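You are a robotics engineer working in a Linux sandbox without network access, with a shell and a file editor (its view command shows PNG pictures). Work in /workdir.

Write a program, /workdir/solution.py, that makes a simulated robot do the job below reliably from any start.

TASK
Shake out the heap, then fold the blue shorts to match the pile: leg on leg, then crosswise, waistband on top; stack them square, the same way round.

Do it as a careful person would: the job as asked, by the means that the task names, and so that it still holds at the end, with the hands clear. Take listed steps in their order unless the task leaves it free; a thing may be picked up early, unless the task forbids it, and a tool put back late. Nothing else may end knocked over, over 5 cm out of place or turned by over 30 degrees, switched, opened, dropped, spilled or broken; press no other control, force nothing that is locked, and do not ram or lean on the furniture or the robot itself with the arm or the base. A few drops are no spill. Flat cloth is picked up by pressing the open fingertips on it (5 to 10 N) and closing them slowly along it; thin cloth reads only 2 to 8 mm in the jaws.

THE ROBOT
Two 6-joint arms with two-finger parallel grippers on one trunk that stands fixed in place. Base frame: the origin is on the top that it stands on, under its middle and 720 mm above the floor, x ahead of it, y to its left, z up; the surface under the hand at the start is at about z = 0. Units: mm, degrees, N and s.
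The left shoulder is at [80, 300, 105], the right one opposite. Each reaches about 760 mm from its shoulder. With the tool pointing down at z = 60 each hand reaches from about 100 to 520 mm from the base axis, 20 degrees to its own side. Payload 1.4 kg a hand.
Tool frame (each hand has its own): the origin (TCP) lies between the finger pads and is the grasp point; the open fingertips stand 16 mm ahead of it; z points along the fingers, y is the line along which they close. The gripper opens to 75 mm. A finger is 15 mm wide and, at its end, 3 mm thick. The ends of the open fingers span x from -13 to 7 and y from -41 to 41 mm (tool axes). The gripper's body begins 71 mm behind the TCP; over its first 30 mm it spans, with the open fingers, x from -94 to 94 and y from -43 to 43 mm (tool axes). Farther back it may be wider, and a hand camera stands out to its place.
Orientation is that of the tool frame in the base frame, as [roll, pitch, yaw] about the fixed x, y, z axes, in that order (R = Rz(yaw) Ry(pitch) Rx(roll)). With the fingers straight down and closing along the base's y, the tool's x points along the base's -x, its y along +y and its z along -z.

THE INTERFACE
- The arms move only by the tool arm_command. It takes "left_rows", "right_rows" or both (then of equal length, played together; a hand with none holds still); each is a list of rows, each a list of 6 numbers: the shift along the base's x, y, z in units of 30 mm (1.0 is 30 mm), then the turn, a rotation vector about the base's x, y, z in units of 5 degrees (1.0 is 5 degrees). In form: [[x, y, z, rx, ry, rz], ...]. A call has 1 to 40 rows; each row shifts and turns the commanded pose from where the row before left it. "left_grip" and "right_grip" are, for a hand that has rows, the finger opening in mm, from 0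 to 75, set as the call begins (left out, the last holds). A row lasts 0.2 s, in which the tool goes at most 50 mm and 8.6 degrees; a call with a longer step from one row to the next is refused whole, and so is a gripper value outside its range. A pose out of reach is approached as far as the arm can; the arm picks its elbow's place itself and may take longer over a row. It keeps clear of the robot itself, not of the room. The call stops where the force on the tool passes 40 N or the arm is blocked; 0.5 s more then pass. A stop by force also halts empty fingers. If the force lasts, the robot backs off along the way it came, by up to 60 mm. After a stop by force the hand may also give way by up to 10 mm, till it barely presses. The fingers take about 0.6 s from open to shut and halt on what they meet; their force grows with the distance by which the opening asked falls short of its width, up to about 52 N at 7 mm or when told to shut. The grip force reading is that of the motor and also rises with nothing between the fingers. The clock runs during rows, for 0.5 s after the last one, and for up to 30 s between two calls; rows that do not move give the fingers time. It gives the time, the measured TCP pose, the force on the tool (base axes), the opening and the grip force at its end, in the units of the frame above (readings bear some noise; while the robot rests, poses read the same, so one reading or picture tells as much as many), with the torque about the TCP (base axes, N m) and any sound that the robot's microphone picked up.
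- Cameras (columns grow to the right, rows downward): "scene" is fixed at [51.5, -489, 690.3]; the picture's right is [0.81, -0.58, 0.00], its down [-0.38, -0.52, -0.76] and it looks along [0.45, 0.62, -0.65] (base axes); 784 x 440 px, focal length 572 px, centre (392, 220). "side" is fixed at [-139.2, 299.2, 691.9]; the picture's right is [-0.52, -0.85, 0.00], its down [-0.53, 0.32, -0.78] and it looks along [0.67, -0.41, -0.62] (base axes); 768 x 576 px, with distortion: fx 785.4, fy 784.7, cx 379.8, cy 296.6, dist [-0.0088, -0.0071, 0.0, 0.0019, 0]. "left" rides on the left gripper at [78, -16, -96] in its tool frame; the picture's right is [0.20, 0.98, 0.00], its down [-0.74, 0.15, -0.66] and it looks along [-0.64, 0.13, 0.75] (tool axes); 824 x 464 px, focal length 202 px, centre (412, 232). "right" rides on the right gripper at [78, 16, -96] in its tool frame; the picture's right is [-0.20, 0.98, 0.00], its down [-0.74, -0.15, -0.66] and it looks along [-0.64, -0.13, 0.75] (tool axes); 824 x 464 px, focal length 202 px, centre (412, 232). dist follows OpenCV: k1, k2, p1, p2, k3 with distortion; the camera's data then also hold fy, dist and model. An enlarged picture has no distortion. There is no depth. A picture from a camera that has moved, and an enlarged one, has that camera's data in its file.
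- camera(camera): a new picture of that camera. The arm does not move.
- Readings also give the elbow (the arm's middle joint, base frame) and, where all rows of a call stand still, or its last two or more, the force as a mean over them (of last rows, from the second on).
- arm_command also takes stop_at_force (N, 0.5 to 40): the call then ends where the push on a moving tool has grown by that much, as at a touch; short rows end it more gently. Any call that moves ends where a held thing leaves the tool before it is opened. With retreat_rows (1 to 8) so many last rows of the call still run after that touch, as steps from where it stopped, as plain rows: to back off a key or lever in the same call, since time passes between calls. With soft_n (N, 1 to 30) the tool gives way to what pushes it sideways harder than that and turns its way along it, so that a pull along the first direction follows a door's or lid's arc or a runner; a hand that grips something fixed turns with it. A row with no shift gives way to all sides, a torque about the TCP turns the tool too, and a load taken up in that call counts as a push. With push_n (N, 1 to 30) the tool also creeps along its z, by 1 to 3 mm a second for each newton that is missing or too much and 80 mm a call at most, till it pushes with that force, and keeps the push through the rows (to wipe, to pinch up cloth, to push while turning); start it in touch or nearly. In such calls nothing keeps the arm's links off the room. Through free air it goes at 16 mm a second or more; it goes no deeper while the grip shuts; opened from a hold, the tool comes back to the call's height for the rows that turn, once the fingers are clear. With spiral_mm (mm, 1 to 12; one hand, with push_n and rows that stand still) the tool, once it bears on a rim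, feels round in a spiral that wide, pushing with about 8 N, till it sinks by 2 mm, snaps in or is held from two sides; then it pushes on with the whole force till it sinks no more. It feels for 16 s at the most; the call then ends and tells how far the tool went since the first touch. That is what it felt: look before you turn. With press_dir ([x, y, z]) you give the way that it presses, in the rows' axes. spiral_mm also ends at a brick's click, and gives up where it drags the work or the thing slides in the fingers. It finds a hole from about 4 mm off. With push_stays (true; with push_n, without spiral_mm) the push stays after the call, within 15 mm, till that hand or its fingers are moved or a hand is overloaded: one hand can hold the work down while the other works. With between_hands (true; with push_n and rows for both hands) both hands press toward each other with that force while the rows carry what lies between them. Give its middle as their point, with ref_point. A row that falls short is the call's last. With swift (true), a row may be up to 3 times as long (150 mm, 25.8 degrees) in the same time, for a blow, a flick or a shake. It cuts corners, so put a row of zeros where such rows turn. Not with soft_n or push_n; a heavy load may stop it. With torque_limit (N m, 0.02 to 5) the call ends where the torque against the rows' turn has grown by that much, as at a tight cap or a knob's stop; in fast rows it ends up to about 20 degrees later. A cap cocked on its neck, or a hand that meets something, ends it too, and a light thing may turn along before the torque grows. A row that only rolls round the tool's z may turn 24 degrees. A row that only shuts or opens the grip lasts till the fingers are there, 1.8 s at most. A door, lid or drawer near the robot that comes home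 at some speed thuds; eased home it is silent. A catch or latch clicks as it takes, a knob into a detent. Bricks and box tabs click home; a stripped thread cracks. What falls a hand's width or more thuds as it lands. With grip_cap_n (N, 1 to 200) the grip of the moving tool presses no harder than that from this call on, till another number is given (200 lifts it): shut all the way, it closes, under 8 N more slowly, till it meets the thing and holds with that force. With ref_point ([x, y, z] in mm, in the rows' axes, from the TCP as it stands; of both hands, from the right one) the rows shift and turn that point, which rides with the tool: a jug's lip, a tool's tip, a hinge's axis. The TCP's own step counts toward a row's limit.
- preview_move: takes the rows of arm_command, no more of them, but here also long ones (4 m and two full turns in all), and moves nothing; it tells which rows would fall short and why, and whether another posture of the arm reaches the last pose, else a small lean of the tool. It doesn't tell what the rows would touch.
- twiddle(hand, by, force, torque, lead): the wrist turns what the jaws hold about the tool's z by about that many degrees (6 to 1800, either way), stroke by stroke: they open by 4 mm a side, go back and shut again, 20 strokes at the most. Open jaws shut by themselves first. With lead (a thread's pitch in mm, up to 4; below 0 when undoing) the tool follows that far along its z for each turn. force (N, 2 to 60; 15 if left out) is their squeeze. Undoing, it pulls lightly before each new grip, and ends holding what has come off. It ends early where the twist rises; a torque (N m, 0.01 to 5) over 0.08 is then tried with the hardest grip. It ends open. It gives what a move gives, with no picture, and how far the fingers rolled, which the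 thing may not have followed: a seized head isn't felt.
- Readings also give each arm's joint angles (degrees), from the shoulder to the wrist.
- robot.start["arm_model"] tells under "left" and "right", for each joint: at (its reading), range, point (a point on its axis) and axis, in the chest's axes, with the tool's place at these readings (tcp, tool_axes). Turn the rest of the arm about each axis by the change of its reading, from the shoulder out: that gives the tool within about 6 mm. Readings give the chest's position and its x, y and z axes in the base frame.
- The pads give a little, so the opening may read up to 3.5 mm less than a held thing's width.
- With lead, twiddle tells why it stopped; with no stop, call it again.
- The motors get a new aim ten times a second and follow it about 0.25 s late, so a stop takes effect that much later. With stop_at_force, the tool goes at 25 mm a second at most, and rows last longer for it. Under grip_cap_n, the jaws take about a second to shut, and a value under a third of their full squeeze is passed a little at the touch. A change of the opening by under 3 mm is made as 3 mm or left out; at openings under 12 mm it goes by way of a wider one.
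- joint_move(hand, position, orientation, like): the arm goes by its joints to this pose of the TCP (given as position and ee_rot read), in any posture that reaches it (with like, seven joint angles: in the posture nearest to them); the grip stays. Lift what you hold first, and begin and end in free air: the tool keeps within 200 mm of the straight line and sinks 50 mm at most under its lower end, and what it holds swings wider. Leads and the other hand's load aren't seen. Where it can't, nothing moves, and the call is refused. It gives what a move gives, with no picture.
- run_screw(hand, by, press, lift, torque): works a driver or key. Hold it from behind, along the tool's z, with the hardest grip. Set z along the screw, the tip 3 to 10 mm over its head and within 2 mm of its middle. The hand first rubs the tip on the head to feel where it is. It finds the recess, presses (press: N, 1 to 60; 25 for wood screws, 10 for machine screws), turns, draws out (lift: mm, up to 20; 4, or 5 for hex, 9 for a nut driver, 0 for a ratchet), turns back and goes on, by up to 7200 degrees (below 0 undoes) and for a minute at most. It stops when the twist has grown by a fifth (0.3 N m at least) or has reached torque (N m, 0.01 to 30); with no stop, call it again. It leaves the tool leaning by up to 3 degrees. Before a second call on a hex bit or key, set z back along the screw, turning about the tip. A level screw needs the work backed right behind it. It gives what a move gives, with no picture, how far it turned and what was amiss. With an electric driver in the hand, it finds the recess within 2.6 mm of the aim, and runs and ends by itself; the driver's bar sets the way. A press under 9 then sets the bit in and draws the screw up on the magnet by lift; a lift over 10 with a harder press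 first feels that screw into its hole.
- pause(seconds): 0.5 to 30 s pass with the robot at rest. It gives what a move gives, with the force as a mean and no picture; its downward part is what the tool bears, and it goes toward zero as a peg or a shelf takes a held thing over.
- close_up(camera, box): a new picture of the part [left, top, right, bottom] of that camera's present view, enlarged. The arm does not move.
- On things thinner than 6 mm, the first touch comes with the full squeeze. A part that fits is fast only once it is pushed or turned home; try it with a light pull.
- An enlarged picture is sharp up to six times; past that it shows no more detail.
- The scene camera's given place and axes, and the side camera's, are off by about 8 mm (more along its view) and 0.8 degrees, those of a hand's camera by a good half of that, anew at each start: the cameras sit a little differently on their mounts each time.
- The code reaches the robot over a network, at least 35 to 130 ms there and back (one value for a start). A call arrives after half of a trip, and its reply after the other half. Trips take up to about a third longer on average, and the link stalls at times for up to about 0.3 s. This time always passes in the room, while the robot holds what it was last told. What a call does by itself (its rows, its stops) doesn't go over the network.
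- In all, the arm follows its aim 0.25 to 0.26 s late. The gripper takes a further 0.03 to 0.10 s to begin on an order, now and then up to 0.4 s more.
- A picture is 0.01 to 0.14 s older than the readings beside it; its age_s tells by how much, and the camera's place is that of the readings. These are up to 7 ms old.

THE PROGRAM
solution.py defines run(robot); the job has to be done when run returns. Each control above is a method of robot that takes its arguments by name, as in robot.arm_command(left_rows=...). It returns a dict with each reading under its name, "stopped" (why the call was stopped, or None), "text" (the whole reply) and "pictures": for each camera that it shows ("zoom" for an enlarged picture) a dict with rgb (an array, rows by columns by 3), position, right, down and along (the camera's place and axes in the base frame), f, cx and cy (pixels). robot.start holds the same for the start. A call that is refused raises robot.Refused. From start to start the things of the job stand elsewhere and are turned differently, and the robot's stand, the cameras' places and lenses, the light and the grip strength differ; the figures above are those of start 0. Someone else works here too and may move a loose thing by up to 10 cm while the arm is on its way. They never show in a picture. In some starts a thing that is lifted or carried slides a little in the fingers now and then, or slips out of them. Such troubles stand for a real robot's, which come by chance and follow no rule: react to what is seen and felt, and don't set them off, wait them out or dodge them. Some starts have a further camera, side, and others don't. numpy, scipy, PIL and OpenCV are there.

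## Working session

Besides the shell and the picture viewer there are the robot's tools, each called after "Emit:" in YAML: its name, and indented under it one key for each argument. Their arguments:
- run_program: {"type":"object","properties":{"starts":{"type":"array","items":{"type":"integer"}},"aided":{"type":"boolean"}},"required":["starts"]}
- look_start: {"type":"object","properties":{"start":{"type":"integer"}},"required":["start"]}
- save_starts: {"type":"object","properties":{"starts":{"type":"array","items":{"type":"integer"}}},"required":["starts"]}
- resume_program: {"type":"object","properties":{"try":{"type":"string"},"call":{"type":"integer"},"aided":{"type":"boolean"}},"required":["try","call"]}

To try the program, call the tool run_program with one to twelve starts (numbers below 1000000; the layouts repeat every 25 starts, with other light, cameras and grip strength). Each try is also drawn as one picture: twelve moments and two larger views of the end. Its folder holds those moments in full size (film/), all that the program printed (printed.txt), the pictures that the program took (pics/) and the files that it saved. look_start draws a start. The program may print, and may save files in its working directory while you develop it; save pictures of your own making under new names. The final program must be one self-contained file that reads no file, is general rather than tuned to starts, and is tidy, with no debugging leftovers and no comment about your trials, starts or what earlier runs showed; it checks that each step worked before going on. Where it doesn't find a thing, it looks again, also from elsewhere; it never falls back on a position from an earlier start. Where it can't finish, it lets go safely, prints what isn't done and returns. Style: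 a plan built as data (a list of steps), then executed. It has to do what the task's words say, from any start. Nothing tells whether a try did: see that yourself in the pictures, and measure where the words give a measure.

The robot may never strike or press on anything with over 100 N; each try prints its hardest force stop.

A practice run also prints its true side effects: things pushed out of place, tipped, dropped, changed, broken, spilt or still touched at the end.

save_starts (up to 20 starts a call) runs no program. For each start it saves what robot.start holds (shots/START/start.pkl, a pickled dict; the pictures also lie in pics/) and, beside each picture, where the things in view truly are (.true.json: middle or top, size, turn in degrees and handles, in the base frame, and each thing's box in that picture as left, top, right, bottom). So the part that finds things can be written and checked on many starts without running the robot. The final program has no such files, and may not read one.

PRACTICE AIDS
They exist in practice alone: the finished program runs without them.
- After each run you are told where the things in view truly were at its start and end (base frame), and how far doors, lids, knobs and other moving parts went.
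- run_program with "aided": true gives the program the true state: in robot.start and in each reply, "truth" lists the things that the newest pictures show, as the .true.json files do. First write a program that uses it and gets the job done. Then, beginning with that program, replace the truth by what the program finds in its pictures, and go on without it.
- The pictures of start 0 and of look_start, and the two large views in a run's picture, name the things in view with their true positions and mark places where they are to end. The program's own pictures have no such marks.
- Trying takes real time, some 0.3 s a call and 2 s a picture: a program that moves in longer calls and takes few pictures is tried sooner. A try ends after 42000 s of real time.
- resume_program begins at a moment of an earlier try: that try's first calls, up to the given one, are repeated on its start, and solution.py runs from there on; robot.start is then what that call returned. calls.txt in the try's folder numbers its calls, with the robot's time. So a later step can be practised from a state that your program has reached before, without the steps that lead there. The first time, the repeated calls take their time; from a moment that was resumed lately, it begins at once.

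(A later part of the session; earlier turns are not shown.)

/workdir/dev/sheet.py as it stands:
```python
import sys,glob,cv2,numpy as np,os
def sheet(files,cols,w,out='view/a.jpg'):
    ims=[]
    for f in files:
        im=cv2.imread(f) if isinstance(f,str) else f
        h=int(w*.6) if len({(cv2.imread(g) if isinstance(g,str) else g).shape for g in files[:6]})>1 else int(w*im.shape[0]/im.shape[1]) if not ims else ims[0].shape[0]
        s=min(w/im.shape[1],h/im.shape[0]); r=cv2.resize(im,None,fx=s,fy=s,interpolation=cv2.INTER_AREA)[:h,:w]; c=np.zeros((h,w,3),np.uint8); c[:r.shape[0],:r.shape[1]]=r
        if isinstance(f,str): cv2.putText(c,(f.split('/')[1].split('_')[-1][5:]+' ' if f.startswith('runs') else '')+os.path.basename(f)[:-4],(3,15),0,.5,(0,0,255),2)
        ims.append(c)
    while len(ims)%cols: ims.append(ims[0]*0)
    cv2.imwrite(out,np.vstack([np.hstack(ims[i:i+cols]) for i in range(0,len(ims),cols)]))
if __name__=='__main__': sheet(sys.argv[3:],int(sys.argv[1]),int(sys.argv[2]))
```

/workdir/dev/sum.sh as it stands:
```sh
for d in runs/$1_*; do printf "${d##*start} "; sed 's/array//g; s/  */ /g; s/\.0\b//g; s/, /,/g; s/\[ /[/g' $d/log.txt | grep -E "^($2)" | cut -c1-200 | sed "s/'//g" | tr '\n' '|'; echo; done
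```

Emit:
run_program:
  starts: [300,301,302,303,304,306,313,316,318,321,338,346]
  aided: true

```text
start 300: the program ran to its end; ended at 238 s after 145 calls; force stops 0; side effects: none; picture: runs/035_start300/film.png
truly, at the start (base frame, mm): blue shorts middle [412.0, 127.0, 34.0], its own corners (two of the hem, then the upper outer ends) [[454.0, 108.0, 1.0], [472.0, 237.0, 1.0], [370.0, 257.0, 5.0], [314.0, 117.0, 2.0]], the middle of its top edge [407.0, 205.0, 1.0], 18% lying open; folded shorts middle [438.0, -299.0, 34.0], turned 93.0 degrees; folded shorts middle [457.0, -297.0, 18.0], turned 91.0 degrees; clothes board middle [443.0, -302.0, 5.0], turned 92.0 degrees
truly, at the end (base frame, mm): blue shorts middle [456.0, -312.0, 53.0], its own corners (two of the hem, then the upper outer ends) [[386.0, -159.0, 63.0], [416.0, -161.0, 44.0], [310.0, -272.0, 75.0], [312.0, -263.0, 49.0]], the middle of its top edge [310.0, -441.0, 54.0], 29% lying open; table gas stove middle [80.0, -720.0, 50.0], turned -90.0 degrees; folded shorts middle [439.0, -299.0, 34.0], turned 93.0 degrees; folded shorts middle [458.0, -297.0, 18.0], turned 91.0 degrees; clothes board middle [443.0, -302.0, 5.0], turned 92.0 degrees; clay pot middle [450.0, -780.0, 43.0], turned 90.0 degrees
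The shorts lie folded on the pile.

start 301: the program ran to its end; ended at 237 s after 130 calls; force stops 0; side effects: none; picture: runs/035_start301/film.png
truly, at the start (base frame, mm): blue shorts middle [326.0, 227.0, 34.0], its own corners (two of the hem, then the upper outer ends) [[363.0, 198.0, 1.0], [409.0, 320.0, 1.0], [314.0, 362.0, 5.0], [229.0, 239.0, 2.0]], the middle of its top edge [339.0, 304.0, 1.0], 18% lying open; folded shorts middle [329.0, -240.0, 34.0], turned 92.0 degrees; folded shorts middle [348.0, -238.0, 18.0], turned 90.0 degrees; clothes board middle [333.0, -244.0, 5.0], turned 91.0 degrees; clay pot middle [350.0, -680.0, 43.0], turned 90.0 degrees
truly, at the end (base frame, mm): blue shorts middle [347.0, -259.0, 53.0], its own corners (two of the hem, then the upper outer ends) [[251.0, -124.0, 43.0], [311.0, -129.0, 45.0], [198.0, -214.0, 54.0], [204.0, -196.0, 47.0]], the middle of its top edge [214.0, -380.0, 53.0], 29% lying open; clay pot middle [350.0, -680.0, 43.0], turned 90.0 degrees; folded shorts middle [329.0, -240.0, 34.0], turned 92.0 degrees; folded shorts middle [348.0, -238.0, 18.0], turned 90.0 degrees; table gas stove middle [-20.0, -620.0, 50.0], turned -90.0 degrees; clothes board middle [333.0, -244.0, 5.0], turned 91.0 degrees
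The shorts lie folded on the pile.

start 302: the program ran to its end; ended at 252 s after 154 calls; force stops 0; side effects: none; picture: runs/035_start302/film.png
truly, at the start (base frame, mm): blue shorts middle [334.0, 230.0, 34.0], its own corners (two of the hem, then the upper outer ends) [[379.0, 217.0, 1.0], [376.0, 347.0, 1.0], [272.0, 351.0, 5.0], [239.0, 205.0, 2.0]], the middle of its top edge [317.0, 306.0, 1.0], 18% lying open; folded shorts middle [357.0, -284.0, 34.0], turned 90.0 degrees; folded shorts middle [376.0, -281.0, 18.0], turned 88.0 degrees; clothes board middle [361.0, -287.0, 5.0], turned 89.0 degrees; clay pot middle [350.0, -680.0, 43.0], turned 90.0 degrees
truly, at the end (base frame, mm): blue shorts middle [375.0, -299.0, 53.0], its own corners (two of the hem, then the upper outer ends) [[312.0, -133.0, 44.0], [338.0, -162.0, 44.0], [233.0, -258.0, 67.0], [269.0, -284.0, 43.0]], the middle of its top edge [231.0, -414.0, 58.0], 29% lying open; clay pot middle [350.0, -680.0, 43.0], turned 90.0 degrees; folded shorts middle [357.0, -284.0, 34.0], turned 90.0 degrees; folded shorts middle [376.0, -281.0, 18.0], turned 88.0 degrees; clothes board middle [361.0, -287.0, 5.0], turned 89.0 degrees; table gas stove middle [-20.0, -620.0, 50.0], turned -90.0 degrees
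The shorts lie folded on the pile.

start 303: the program ran to its end; ended at 235 s after 146 calls; force stops 0; side effects: none; picture: runs/035_start303/film.png
truly, at the start (base frame, mm): blue shorts middle [431.0, 189.0, 34.0], its own corners (two of the hem, then the upper outer ends) [[478.0, 188.0, 1.0], [443.0, 313.0, 1.0], [342.0, 291.0, 5.0], [345.0, 141.0, 2.0]], the middle of its top edge [396.0, 259.0, 1.0], 18% lying open; folded shorts middle [391.0, -302.0, 34.0], turned 87.0 degrees; clothes board middle [395.0, -306.0, 5.0], turned 85.0 degrees; clay pot middle [400.0, -730.0, 43.0], turned 90.0 degrees
truly, at the end (base frame, mm): blue shorts middle [408.0, -328.0, 54.0], its own corners (two of the hem, then the upper outer ends) [[356.0, -159.0, 45.0], [415.0, -203.0, 49.0], [279.0, -298.0, 80.0], [262.0, -272.0, 60.0]], the middle of its top edge [264.0, -446.0, 59.0], 30% lying open; clay pot middle [400.0, -730.0, 43.0], turned 90.0 degrees; folded shorts middle [391.0, -302.0, 34.0], turned 87.0 degrees; table gas stove middle [30.0, -670.0, 50.0], turned -90.0 degrees; folded shorts middle [411.0, -306.0, 18.0], turned 84.0 degrees; clothes board middle [395.0, -306.0, 5.0], turned 85.0 degrees; table gas stove cartridge cover middle [22.0, -790.0, 92.0], turned to -0.0 degrees (shut 0.0, open 110.0)
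truly, parts that move: table gas stove cartridge cover turns from 0 (shut) to 110 (open) degrees: -0 at the start, -0 to -0 on the way, -0 at the end
The shorts lie folded on the pile.

start 304: the program ran to its end; ended at 230 s after 144 calls; force stops 0; side effects: none; picture: runs/035_start304/film.png
truly, at the start (base frame, mm): blue shorts middle [409.0, 94.0, 34.0], its own corners (two of the hem, then the upper outer ends) [[453.0, 77.0, 1.0], [462.0, 207.0, 1.0], [358.0, 220.0, 5.0], [313.0, 77.0, 2.0]], the middle of its top edge [399.0, 171.0, 1.0], 18% lying open; folded shorts middle [433.0, -359.0, 34.0], turned 89.0 degrees; folded shorts middle [453.0, -360.0, 18.0], turned 86.0 degrees; clothes board middle [437.0, -363.0, 5.0], turned 88.0 degrees
truly, at the end (base frame, mm): blue shorts middle [446.0, -391.0, 55.0], its own corners (two of the hem, then the upper outer ends) [[362.0, -266.0, 48.0], [414.0, -242.0, 52.0], [313.0, -308.0, 48.0], [335.0, -321.0, 44.0]], the middle of its top edge [294.0, -482.0, 58.0], 27% lying open; folded shorts middle [434.0, -359.0, 34.0], turned 89.0 degrees; folded shorts middle [454.0, -360.0, 18.0], turned 86.0 degrees; clothes board middle [437.0, -363.0, 5.0], turned 88.0 degrees; table gas stove middle [80.0, -720.0, 50.0], turned -90.0 degrees; clay pot middle [450.0, -780.0, 43.0], turned 90.0 degrees
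The shorts lie folded on the pile.

start 306: the program ran to its end; ended at 219 s after 143 calls; force stops 0; side effects: none; picture: runs/035_start306/film.png
truly, at the start (base frame, mm): blue shorts middle [399.0, 113.0, 34.0], its own corners (two of the hem, then the upper outer ends) [[440.0, 91.0, 1.0], [467.0, 218.0, 1.0], [367.0, 246.0, 5.0], [301.0, 111.0, 2.0]], the middle of its top edge [401.0, 191.0, 1.0], 18% lying open; folded shorts middle [441.0, -354.0, 34.0], turned 97.0 degrees; folded shorts middle [459.0, -355.0, 18.0], turned 94.0 degrees; clothes board middle [446.0, -358.0, 5.0], turned 96.0 degrees
truly, at the end (base frame, mm): blue shorts middle [455.0, -373.0, 54.0], its own corners (two of the hem, then the upper outer ends) [[383.0, -230.0, 59.0], [427.0, -247.0, 44.0], [320.0, -322.0, 74.0], [302.0, -344.0, 61.0]], the middle of its top edge [320.0, -494.0, 70.0], 28% lying open; folded shorts middle [441.0, -354.0, 34.0], turned 97.0 degrees; table gas stove middle [80.0, -720.0, 50.0], turned -90.0 degrees; folded shorts middle [459.0, -355.0, 18.0], turned 94.0 degrees; clothes board middle [446.0, -358.0, 5.0], turned 96.0 degrees; clay pot middle [450.0, -780.0, 43.0], turned 90.0 degrees
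truly, parts that move: table gas stove cartridge cover turns from 0 (shut) to 110 (open) degrees: -0 at the start, -0 to -0 on the way, -0 at the end
The shorts lie folded on the pile.

start 313: the program ran to its end; ended at 111 s after 77 calls; force stops 0; side effects: none; picture: runs/035_start313/film.png
truly, at the start (base frame, mm): blue shorts middle [255.0, 246.0, 34.0], its own corners (two of the hem, then the upper outer ends) [[297.0, 265.0, 1.0], [210.0, 362.0, 1.0], [129.0, 297.0, 5.0], [199.0, 165.0, 2.0]], the middle of its top edge [192.0, 292.0, 1.0], 18% lying open; folded shorts middle [510.0, -101.0, 34.0], turned 138.0 degrees; folded shorts middle [522.0, -87.0, 18.0], turned 136.0 degrees; clothes board middle [515.0, -100.0, 5.0], turned 137.0 degrees; table gas stove middle [566.0, -665.0, 50.0], turned -45.0 degrees
truly, at the end (base frame, mm): blue shorts middle [265.0, 347.0, 20.0], its own corners (two of the hem, then the upper outer ends) [[307.0, 304.0, 1.0], [161.0, 457.0, 1.0], [109.0, 351.0, 5.0], [217.0, 220.0, 1.0]], the middle of its top edge [202.0, 368.0, 3.0], 24% lying open; folded shorts middle [510.0, -101.0, 34.0], turned 138.0 degrees; folded shorts middle [522.0, -87.0, 18.0], turned 136.0 degrees
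truly, parts that move: table gas stove knob turns from 0 (shut) to 150 (open) degrees: 0 at the start, 0 to 0 on the way, 0 at the end
Could not shake out the heap: the jaws did not catch all of the cloth.
Could not shake out the heap: the jaws did not catch all of the cloth.
Could not spread the shorts by their waistband: the cloth is out of reach.
Could not spread the shorts by their waistband: the cloth is out of reach.
Could not spread the shorts by their waistband: the cloth is out of reach.
Could not spread the shorts by their waistband: the cloth is out of reach.
Not done: spread the shorts by their waistband; lay the legs side by side; fold leg on leg; see where the pile is; fold crosswise onto the pile; have the stack square.

start 316: the program ran to its end; ended at 253 s after 147 calls; force stops 0; side effects: none; picture: runs/035_start316/film.png
truly, at the start (base frame, mm): blue shorts middle [384.0, 216.0, 34.0], its own corners (two of the hem, then the upper outer ends) [[428.0, 201.0, 1.0], [433.0, 331.0, 1.0], [329.0, 340.0, 5.0], [288.0, 196.0, 2.0]], the middle of its top edge [371.0, 293.0, 1.0], 18% lying open; folded shorts middle [394.0, -256.0, 34.0], turned 95.0 degrees; folded shorts middle [413.0, -255.0, 18.0], turned 92.0 degrees; clothes board middle [399.0, -259.0, 5.0], turned 93.0 degrees; clay pot middle [400.0, -730.0, 43.0], turned 90.0 degrees
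truly, at the end (base frame, mm): blue shorts middle [405.0, -292.0, 54.0], its own corners (two of the hem, then the upper outer ends) [[289.0, -204.0, 53.0], [351.0, -117.0, 48.0], [255.0, -244.0, 52.0], [289.0, -264.0, 49.0]], the middle of its top edge [275.0, -415.0, 71.0], 30% lying open; clay pot middle [400.0, -730.0, 43.0], turned 90.0 degrees; table gas stove middle [30.0, -670.0, 50.0], turned -90.0 degrees; folded shorts middle [394.0, -256.0, 34.0], turned 95.0 degrees; folded shorts middle [413.0, -255.0, 18.0], turned 92.0 degrees
truly, parts that move: table gas stove cartridge cover turns from 0 (shut) to 110 (open) degrees: -0 at the start, -0 to -0 on the way, -0 at the end
The shorts lie folded on the pile.

start 318: the program ran to its end; ended at 232 s after 130 calls; force stops 0; side effects: none; picture: runs/035_start318/film.png
truly, at the start (base frame, mm): blue shorts middle [425.0, 208.0, 34.0], its own corners (two of the hem, then the upper outer ends) [[471.0, 199.0, 1.0], [456.0, 328.0, 1.0], [352.0, 322.0, 5.0], [333.0, 174.0, 2.0]], the middle of its top edge [401.0, 282.0, 1.0], 18% lying open; folded shorts middle [349.0, -272.0, 34.0], turned 94.0 degrees; folded shorts middle [368.0, -271.0, 18.0], turned 91.0 degrees; clothes board middle [353.0, -276.0, 5.0], turned 93.0 degrees; clay pot middle [350.0, -680.0, 43.0], turned 90.0 degrees
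truly, at the end (base frame, mm): blue shorts middle [364.0, -294.0, 54.0], its own corners (two of the hem, then the upper outer ends) [[301.0, -165.0, 43.0], [358.0, -168.0, 44.0], [216.0, -264.0, 55.0], [267.0, -276.0, 43.0]], the middle of its top edge [225.0, -425.0, 54.0], 29% lying open; clay pot middle [350.0, -680.0, 43.0], turned 90.0 degrees; folded shorts middle [349.0, -272.0, 34.0], turned 94.0 degrees; folded shorts middle [368.0, -271.0, 18.0], turned 91.0 degrees; table gas stove middle [-20.0, -620.0, 50.0], turned -90.0 degrees; clothes board middle [354.0, -276.0, 5.0], turned 93.0 degrees
truly, parts that move: table gas stove cartridge cover turns from 0 (shut) to 110 (open) degrees: -0 at the start, -0 to -0 on the way, -0 at the end
The shorts lie folded on the pile.

start 321: the program ran to its end; ended at 253 s after 147 calls; force stops 0; side effects: none; picture: runs/035_start321/film.png
truly, at the start (base frame, mm): blue shorts middle [369.0, 210.0, 34.0], its own corners (two of the hem, then the upper outer ends) [[415.0, 201.0, 1.0], [402.0, 331.0, 1.0], [298.0, 327.0, 5.0], [276.0, 178.0, 2.0]], the middle of its top edge [346.0, 285.0, 1.0], 18% lying open; folded shorts middle [300.0, -274.0, 34.0], turned 91.0 degrees; folded shorts middle [319.0, -271.0, 18.0], turned 89.0 degrees; clothes board middle [304.0, -278.0, 5.0], turned 90.0 degrees
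truly, at the end (base frame, mm): blue shorts middle [314.0, -291.0, 53.0], its own corners (two of the hem, then the upper outer ends) [[234.0, -162.0, 43.0], [295.0, -152.0, 44.0], [179.0, -250.0, 66.0], [221.0, -242.0, 43.0]], the middle of its top edge [169.0, -404.0, 49.0], 29% lying open; clay pot middle [300.0, -730.0, 43.0], turned 90.0 degrees; folded shorts middle [300.0, -274.0, 34.0], turned 91.0 degrees; folded shorts middle [319.0, -271.0, 18.0], turned 89.0 degrees; clothes board middle [304.0, -278.0, 5.0], turned 90.0 degrees
The shorts lie folded on the pile.

start 338: the program ran to its end; ended at 127 s after 75 calls; force stops 0; side effects: none; picture: runs/035_start338/film.png
truly, at the start (base frame, mm): blue shorts middle [255.0, 246.0, 34.0], its own corners (two of the hem, then the upper outer ends) [[297.0, 265.0, 1.0], [210.0, 362.0, 1.0], [129.0, 297.0, 5.0], [199.0, 165.0, 2.0]], the middle of its top edge [192.0, 292.0, 1.0], 18% lying open; folded shorts middle [510.0, -101.0, 34.0], turned 138.0 degrees; folded shorts middle [522.0, -87.0, 18.0], turned 136.0 degrees; clothes board middle [515.0, -100.0, 5.0], turned 137.0 degrees; table gas stove middle [566.0, -665.0, 50.0], turned -45.0 degrees
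truly, at the end (base frame, mm): blue shorts middle [263.0, 163.0, 13.0], its own corners (two of the hem, then the upper outer ends) [[454.0, 76.0, 29.0], [242.0, 487.0, -4.0], [267.0, 183.0, 9.0], [162.0, -103.0, 5.0]], the middle of its top edge [225.0, 82.0, 1.0], 49% lying open; folded shorts middle [510.0, -101.0, 34.0], turned 138.0 degrees; folded shorts middle [522.0, -87.0, 18.0], turned 136.0 degrees
truly, parts that move: table gas stove knob turns from 0 (shut) to 150 (open) degrees: 0 at the start, 0 to 0 on the way, 0 at the end
Could not spread the shorts by their waistband: the hands did not hold the waistband.
Could not spread the shorts by their waistband: the waistband does not show.
Could not spread the shorts by their waistband: the waistband does not show.
Could not spread the shorts by their waistband: the waistband does not show.
Not done: spread the shorts by their waistband; lay the legs side by side; fold leg on leg; see where the pile is; fold crosswise onto the pile; have the stack square.

start 346: the program ran to its end; ended at 251 s after 145 calls; force stops 0; side effects: none; picture: runs/035_start346/film.png
truly, at the start (base frame, mm): blue shorts middle [369.0, 210.0, 34.0], its own corners (two of the hem, then the upper outer ends) [[415.0, 201.0, 1.0], [402.0, 331.0, 1.0], [298.0, 327.0, 5.0], [276.0, 178.0, 2.0]], the middle of its top edge [346.0, 285.0, 1.0], 18% lying open; folded shorts middle [300.0, -274.0, 34.0], turned 91.0 degrees; folded shorts middle [319.0, -271.0, 18.0], turned 89.0 degrees; clothes board middle [304.0, -278.0, 5.0], turned 90.0 degrees
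truly, at the end (base frame, mm): blue shorts middle [312.0, -299.0, 54.0], its own corners (two of the hem, then the upper outer ends) [[222.0, -163.0, 44.0], [265.0, -159.0, 44.0], [175.0, -248.0, 47.0], [217.0, -269.0, 44.0]], the middle of its top edge [179.0, -408.0, 58.0], 28% lying open; clay pot middle [300.0, -730.0, 43.0], turned 90.0 degrees; folded shorts middle [300.0, -274.0, 34.0], turned 91.0 degrees; folded shorts middle [319.0, -271.0, 18.0], turned 89.0 degrees; clothes board middle [304.0, -278.0, 5.0], turned 90.0 degrees
The shorts lie folded on the pile.
```

```bash
cd /workdir; ls runs/035_start300/pics | wc -l; sh dev/sum.sh 035 "overlap|grips|placed|edges|end|TROUBLE|pat" | sed 's/\.0\b//g' | cut -c1-700; python3 - <<'E'
import sys,glob; sys.path.insert(0,'dev')
from sheet import *
sheet([cv2.imread(sorted(glob.glob(d+'/v*_end.jpg'))[0]) for d in sorted(glob.glob('runs/035_*')) if glob.glob(d+'/v*_end.jpg')],4,400)
E
```

```text
96
300 overlap 0.9184980158068496|grips [[250,246],[233,40]] 202 202|placed 10 [[247,229],[234,32]] [72. 67.]|edges [-12. -13.] [284. 291.] [-11. -11. 15. 9.]|end [[91,283,63],[121,279,44],[11,172,78],[9,181,55],[3,4,54]] quad [[285,262],[93,291],[3,4],[255,-5]] 86|pat 312.1|pat 15.3|patted [56. 254.]|end [[91,283,63],[121,279,44],[10,173,75],[13,182,49],[3,4,54]] quad [[285,262],[93,291],[3,4],[255,-5]] 86|
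301 overlap 0.9238757780514596|grips [[243,240],[231,47]] 188 189|placed 10 [[241,225],[230,39]] [70. 66.]|edges [-6. -5.] [278. 281.] [-4. 3. 8. -3.]|end [[57,264,44],[116,257,45],[3,177,60],[11,189,51],[12,9,53]] quad [[269,251],[58,278],[7,6],[271,6]] 91|pat 4.7|patted [58. 56.]|pat 15.9|patted [59. 262.]|end [[56,264,43],[116,257,45],[1,176,54],[7,194,47],[12,9,53]] quad [[280,245],[57,278],[7,6],[271,0]] 77|
302 overlap 0.9165932651263635|grips [[251,248],[223,49]] 196 196|placed 10 [[250,230],[226,41]] [69. 66.]|edges [-8. -15.] [280. 301.] [-8. -7. 13. 18.]|end [[90,295,44],[115,266,44],[11,168,76],[45,144,43],[8,14,58]] quad [[92,307],[8,6],[242,-5],[281,254]] 89|pat 54.5|patted [56. 51.]|pat 25.5|patted [59. 247.]|end [[89,295,44],[115,266,44],[10,170,67],[46,144,43],[8,14,58]] quad [[91,306],[8,7],[267,10],[281,257]] 77|
303 overlap 0.9281879874404942|grips [[250,241],[231,45]] 192 193|placed 10 [[246,224],[232,35]] [71. 66.]|edges [-0. -23.] [286. 293.] [2. -12. 16. 9.]|end [[88,284,45],[150,244,49],[21,140,81],[1,164,62],[16,-10,59]] quad [[84,292],[10,-11],[252,-13],[272,246]] 93|pat 228.6|pat 22|patted [49. 257.]|end [[88,284,45],[150,244,49],[21,140,80],[2,164,60],[16,-9,59]] quad [[84,292],[10,-11],[252,-13],[272,246]] 92|
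304 overlap 0.8770154489644472|grips [[245,230],[227,42]] 184 189|placed 10 [[238,213],[227,38]] [76. 67.]|edges [-12. -13.] [284. 285.] [-4. -7. 14. -12.]|end [[63,246,48],[115,272,52],[15,202,55],[37,191,44],[1,29,58]] quad [[58,251],[1,29],[236,-9],[284,245]] 91|pat 5554.9|pat 31.1|patted [60. 258.]|end [[63,246,48],[115,272,52],[15,203,48],[38,191,44],[1,29,58]] quad [[58,251],[1,29],[236,-9],[285,245]] 90|
306 overlap 0.9204744574740531|grips [[251,239],[227,50]] 186 191|placed 10 [[244,224],[229,43]] [71. 67.]|edges [-12. -13.] [284. 281.] [-3. -5. 13. -9.]|end [[90,276,59],[132,255,44],[17,191,74],[-3,171,61],[-1,20,70]] quad [[287,247],[96,283],[-4,17],[240,-4]] 92|pat 3591.3|pat 2757.5|end [[90,276,59],[132,255,44],[17,191,74],[-3,171,61],[-1,20,70]] quad [[287,247],[96,283],[-4,17],[240,-4]] 92|
313 TROUBLE shake out the heap the jaws did not catch all of the cloth|TROUBLE shake out the heap the jaws did not catch all of the cloth|TROUBLE spread the shorts by their waistband the cloth is out of reach|TROUBLE spread the shorts by their waistband the cloth is out of reach|TROUBLE spread the shorts by their waistband the cloth is out of reach|TROUBLE spread the shorts by their waistband the cloth is out of reach|
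316 overlap 0.8791106845809341|grips [[246,230],[224,35]] 192 195|placed 10 [[239,219],[228,26]] [67. 69.]|edges [-6. -21.] [270. 289.] [-5. -19. 1. 6.]|end [[33,203,53],[102,285,48],[-3,165,58],[30,141,53],[5,-7,70]] quad [[268,257],[103,287],[6,-10],[248,-15]] 88|pat 60.2|patted [58. 54.]|pat 19.8|patted [54. 266.]|end [[34,203,53],[102,285,48],[-3,166,52],[30,143,49],[5,-6,71]] quad [[267,259],[103,287],[5,-9],[252,-18]] 82|
318 overlap 0.9173281961005746|grips [[242,247],[225,40]] 203 204|placed 10 [[240,233],[229,33]] [62. 68.]|edges [-8. -11.] [272. 287.] [-2. -4. 3. -0.]|end [[89,255,43],[147,249,44],[2,160,64],[50,146,43],[1,-3,54]] quad [[262,260],[73,273],[4,-7],[259,-4]] 87|pat 8.5|patted [56. 55.]|pat 21.1|patted [58. 267.]|end [[89,255,43],[146,249,44],[-1,161,55],[50,146,43],[0,-1,54]] quad [[274,254],[73,273],[3,-5],[262,-8]] 77|
321 overlap 0.9366206802349406|grips [[247,230],[226,41]] 185 185|placed 20 [[245,212],[225,35]] [64. 66.]|edges [-4. -19.] [272. 287.] [-5. -7. 4. 5.]|end [[70,253,43],[127,263,44],[16,161,83],[55,177,43],[2,11,49]] quad [[65,266],[4,3],[248,-3],[274,248]] 98|pat 7.9|patted [56. 56.]|pat 15.6|patted [62. 264.]|end [[66,253,43],[127,263,44],[11,165,66],[53,173,43],[2,11,49]] quad [[62,267],[5,3],[252,-4],[278,250]] 77|
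338 TROUBLE spread the shorts by their waistband the hands did not hold the waistband|TROUBLE spread the shorts by their waistband the waistband does not show|TROUBLE spread the shorts by their waistband the waistband does not show|TROUBLE spread the shorts by their waistband the waistband does not show|
346 overlap 0.9364402407566638|grips [[247,232],[226,39]] 189 191|placed 10 [[245,214],[228,32]] [63. 65.]|edges [-4. -17.] [274. 275.] [-2. -7. 4. -8.]|end [[59,261,43],[98,260,44],[11,175,76],[45,153,43],[8,13,58]] quad [[261,259],[64,273],[8,1],[243,-11]] 90|pat 8.2|patted [57. 55.]|pat 15.9|patted [61. 263.]|end [[55,257,44],[98,260,44],[6,173,47],[48,151,44],[8,13,58]] quad [[260,260],[58,270],[8,0],[246,-10]] 79|
```

View /workdir/view/a.jpg

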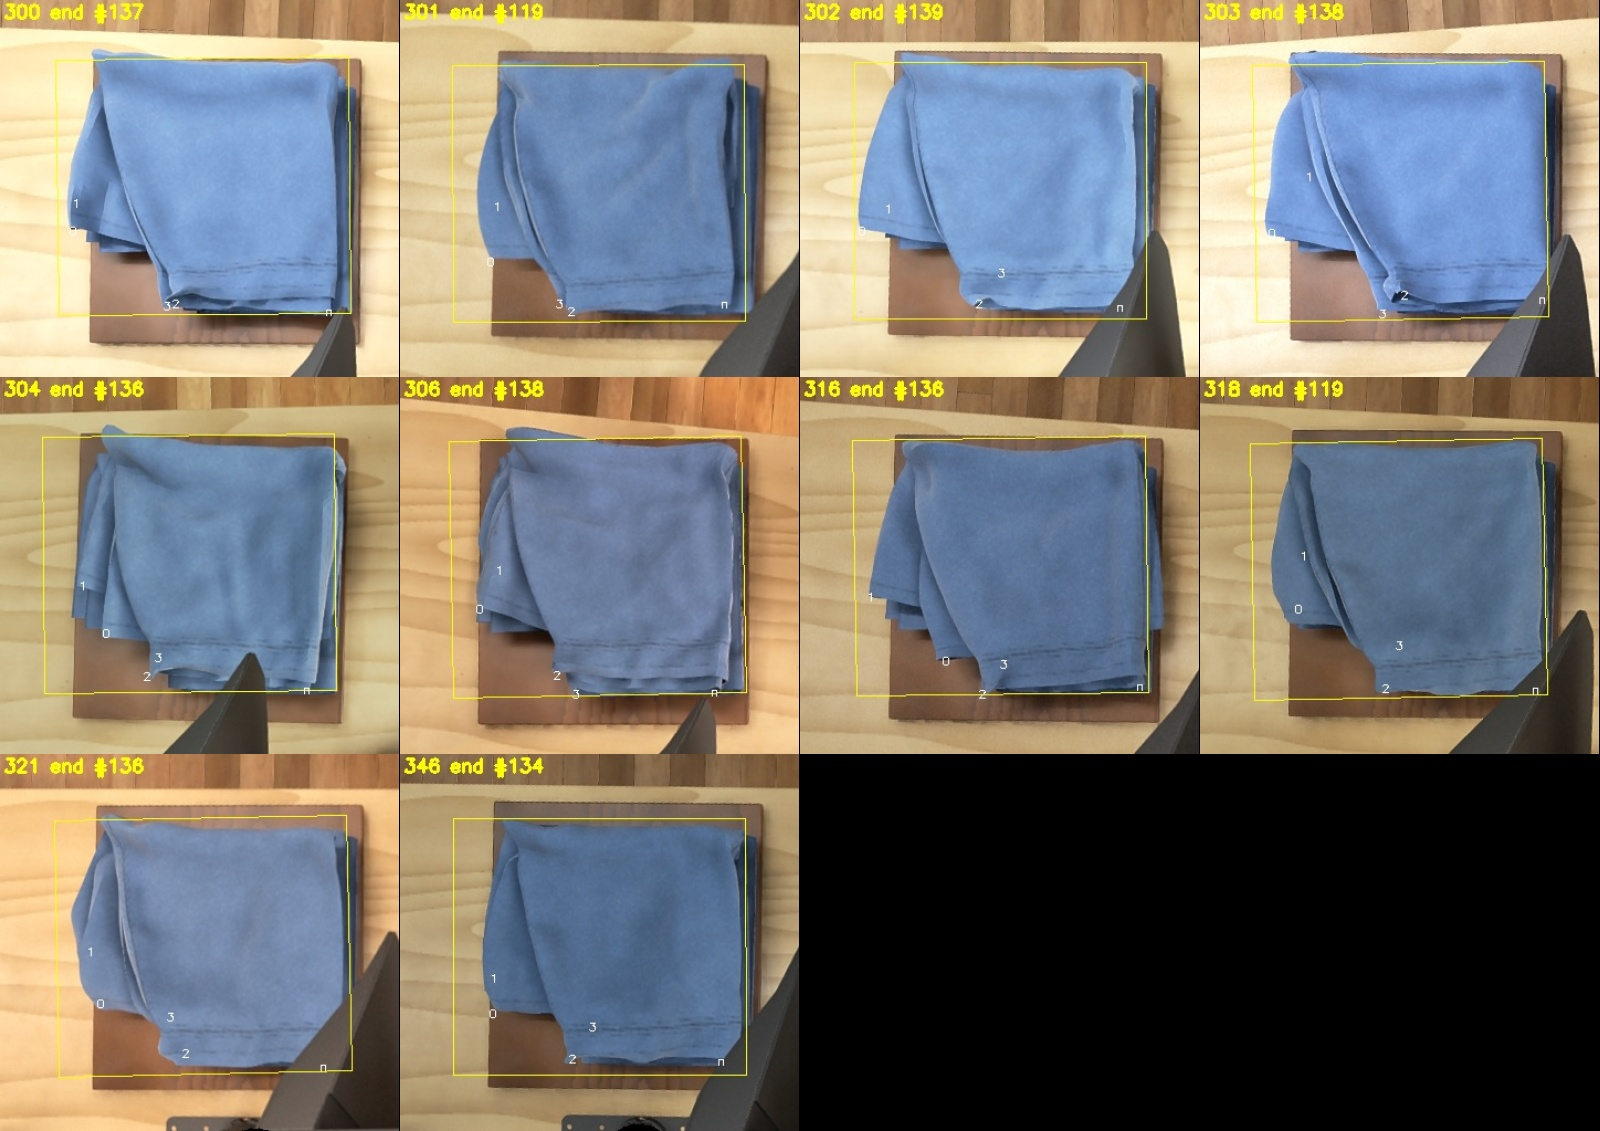

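```bash
cd /workdir; grep "^pinch\|^TRY\|^span\|TROUBLE" runs/035_start313/log.txt runs/035_start338/log.txt -h | cut -c1-200 | sed 's/\.0\b//g'; grep -v "camera\|close_up" runs/035_start313/log.txt | sed -n 8,16p | cut -c1-200; python3 - <<'E'
import sys,glob; sys.path.insert(0,'dev')
from sheet import *
F=sorted(glob.glob('runs/035_start313/v*.jpg'))[:3]+sorted(glob.glob('runs/035_start338/v*.jpg'))[:3]
print(F); sheet([cv2.imread(f) for f in F],3,500)
E
```

```text
pinch 3.6 [[-22, -3, 139, 57, 8, -26], [-30, -10, 80, 80, 0, 0]] {0: (array([156., 217.,   0.]), 6, 7)}
TRY 7 {0: (1.5, 38, 5.3, array([-3.7,  4.8,  4.8]))}
pinch 1.6 [[12, 6, 136, 64, 13, -18], [74, 31, 95, 23, 12, 17]] {1: (array([214., 163.,   0.]), 51, 54)}
TRY 7 {1: (1.5, 50, 0, array([-12.9,  -3.1,   5.3]))}
TRY 4 {1: (1.5, 50, 0, array([-8.9, -6. ,  5. ]))}
TRY 4 {1: (1.5, 50, 0, array([-8.6, -7.5,  4. ]))}
TROUBLE shake out the heap the jaws did not catch all of the cloth
pinch 5.1 [[4, 11, 133, 63, 9, -17], [-30, -10, 80, 80, 0, 0]] {0: (array([174., 265.,   0.]), 28, 26)}
TRY 7 {0: (1.5, 38, 7.7, array([-2.4, -5.8,  9.7]))}
pinch 26.3 [[26, 14, 133, 66, 15, -12], [69, 54, 51, 74, -21, -115]] {1: (array([212., 190.,   0.]), -138, -175)}
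TRY 7 {1: (1.5, 50, 0, array([ -3.2, -30.2,   4.7]))}
TRY 4 {1: (1.5, 50, 0, array([ -4.3, -43.8,   3.2]))}
TRY 4 {1: (1.5, 50, 0, array([ -4.4, -42.9,   2.8]))}
TROUBLE shake out the heap the jaws did not catch all of the cloth
pinch 369.5 [[62, 15, 134, 66, 4, -12], [72, 63, 33, 67, -6, -20]] {0: (array([127., 356.,   0.]), 135, 78), 1: (array([224., 217.,   0.]), 93, 93)}
TROUBLE spread the shorts by their waistband the cloth is out of reach
pinch 369.5 [[62, 15, 134, 66, 4, -12], [72, 63, 33, 67, -6, -20]] {0: (array([127., 356.,   0.]), 135, 78), 1: (array([224., 217.,   0.]), 93, 93)}
TROUBLE spread the shorts by their waistband the cloth is out of reach
pinch 369.5 [[62, 15, 134, 66, 4, -12], [72, 63, 33, 67, -6, -20]] {0: (array([127., 356.,   0.]), 135, 78), 1: (array([224., 217.,   0.]), 93, 93)}
TROUBLE spread the shorts by their waistband the cloth is out of reach
pinch 369.5 [[62, 15, 134, 66, 4, -12], [72, 63, 33, 67, -6, -20]] {0: (array([127., 356.,   0.]), 135, 78), 1: (array([224., 217.,   0.]), 93, 93)}
TROUBLE spread the shorts by their waistband the cloth is out of reach
pinch 4 [[-22, 3, 136, 59, 9, -22], [-30, -10, 80, 80, 0, 0]] {0: (array([153., 218.,   0.]), 5, 4)}
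TRY 7 {0: (1.5, 38, 8.1, array([-2. ,  3.9,  5.2]))}
pinch 8.6 [[13, 5, 136, 64, 13, -18], [74, 30, 96, 21, 11, 14]] {1: (array([212., 166.,   0.]), 49, 56)}
TRY 7 {1: (1.5, 50, 2, array([-15.7,   0.4,   6.4]))}
span 290 257
pinch 0.1 [[-23, -20, 145, 51, 3, 68], [66, 22, 103, 53, -1, -24]] {0: (array([221., 268.,   0.]), -90, -89), 1: (array([203.,  -7.,   0.]), 90, 90)}
TRY 7 {0: (1.5, 40, 3.6, array([ 7.4, -2.4,  2.2])), 1: (1.5, 40, 2.5, array([ 7.8, -0.2,  3.9]))}
span 544 534
span 584 564
TROUBLE spread the shorts by their waistband the hands did not hold the waistband
TROUBLE spread the shorts by their waistband the waistband does not show
TROUBLE spread the shorts by their waistband the waistband does not show
TROUBLE spread the shorts by their waistband the waistband does not show
pinch 3.6 [[-22.0, -3.0, 139.0, 57.0, 8.0, -26.0], [-30.0, -10.0, 80.0, 80.0, 0.0, 0.0]] {0: (array([156., 217.,   0.]), 6, 7)}
#15 t=16.0 real=30 cpu=0.25 11 {'swift': True, 'left_grip': 38.0} L[143. 208.  67.] F[0. 0. 0.] w37.9/0 R[ 294. -428.  275.] F[ 0. -0.  2.] w74.9/0 n[192 293   1] 
#17 t=18.2 real=59 cpu=0.06 8  L[150. 215.  42.] F[ 0. -1.  1.] w37.9/0 R[ 294. -428.  275.] F[ 2. -0.  1.] w74.9/0 n[192 293   1] 
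#18 t=19.0 real=70 cpu=0.00 1  L[151. 211.  41.] F[ 0. -0.  1.] w37.9/0 R[ 294. -428.  275.] F[1. 0. 1.] w74.9/0 n[192 293   1] 
#19 t=20.6 real=97 cpu=0.04 5  L[157. 214.  20.] F[ 2. -1. 16.] w37.9/1 R[ 294. -429.  275.] F[2. 0. 2.] w74.9/0 n[192 295   1] 
#20 t=23.7 real=154 cpu=0.00 1 {'grip_cap_n': 25, 'left_grip': 0} L[154. 219.  20.] F[ 1.  2. 17.] w6.2/24 R[ 293. -429.  275.] F[ 1. -1.  2.] w74.9/0 n[186 288   1] 
#21 t=24.9 real=178 cpu=0.00 1 {'grip_cap_n': 200, 'left_grip': 0} L[154. 219.  20.] F[ 2.  2. 18.] w5.3/56 R[ 293. -429.  275.] F[ 2. -2.  2.] w74.9/0 n[186 288   1] 
TRY 7 {0: (1.5, 38, 5.3, array([-3.7,  4.8,  4.8]))}
#22 t=25.9 real=197 cpu=0.02 2  L[155. 222.  24.] F[-2. -1.  2.] w5.3/56 R[ 293. -429.  275.] F[2. 0. 1.] w74.9/0 n[186 289   2] 
['runs/035_start313/v00_heap.jpg', 'runs/035_start313/v01_heap.jpg', 'runs/035_start313/v02_first.jpg', 'runs/035_start338/v00_heap.jpg', 'runs/035_start338/v01_first.jpg']
```

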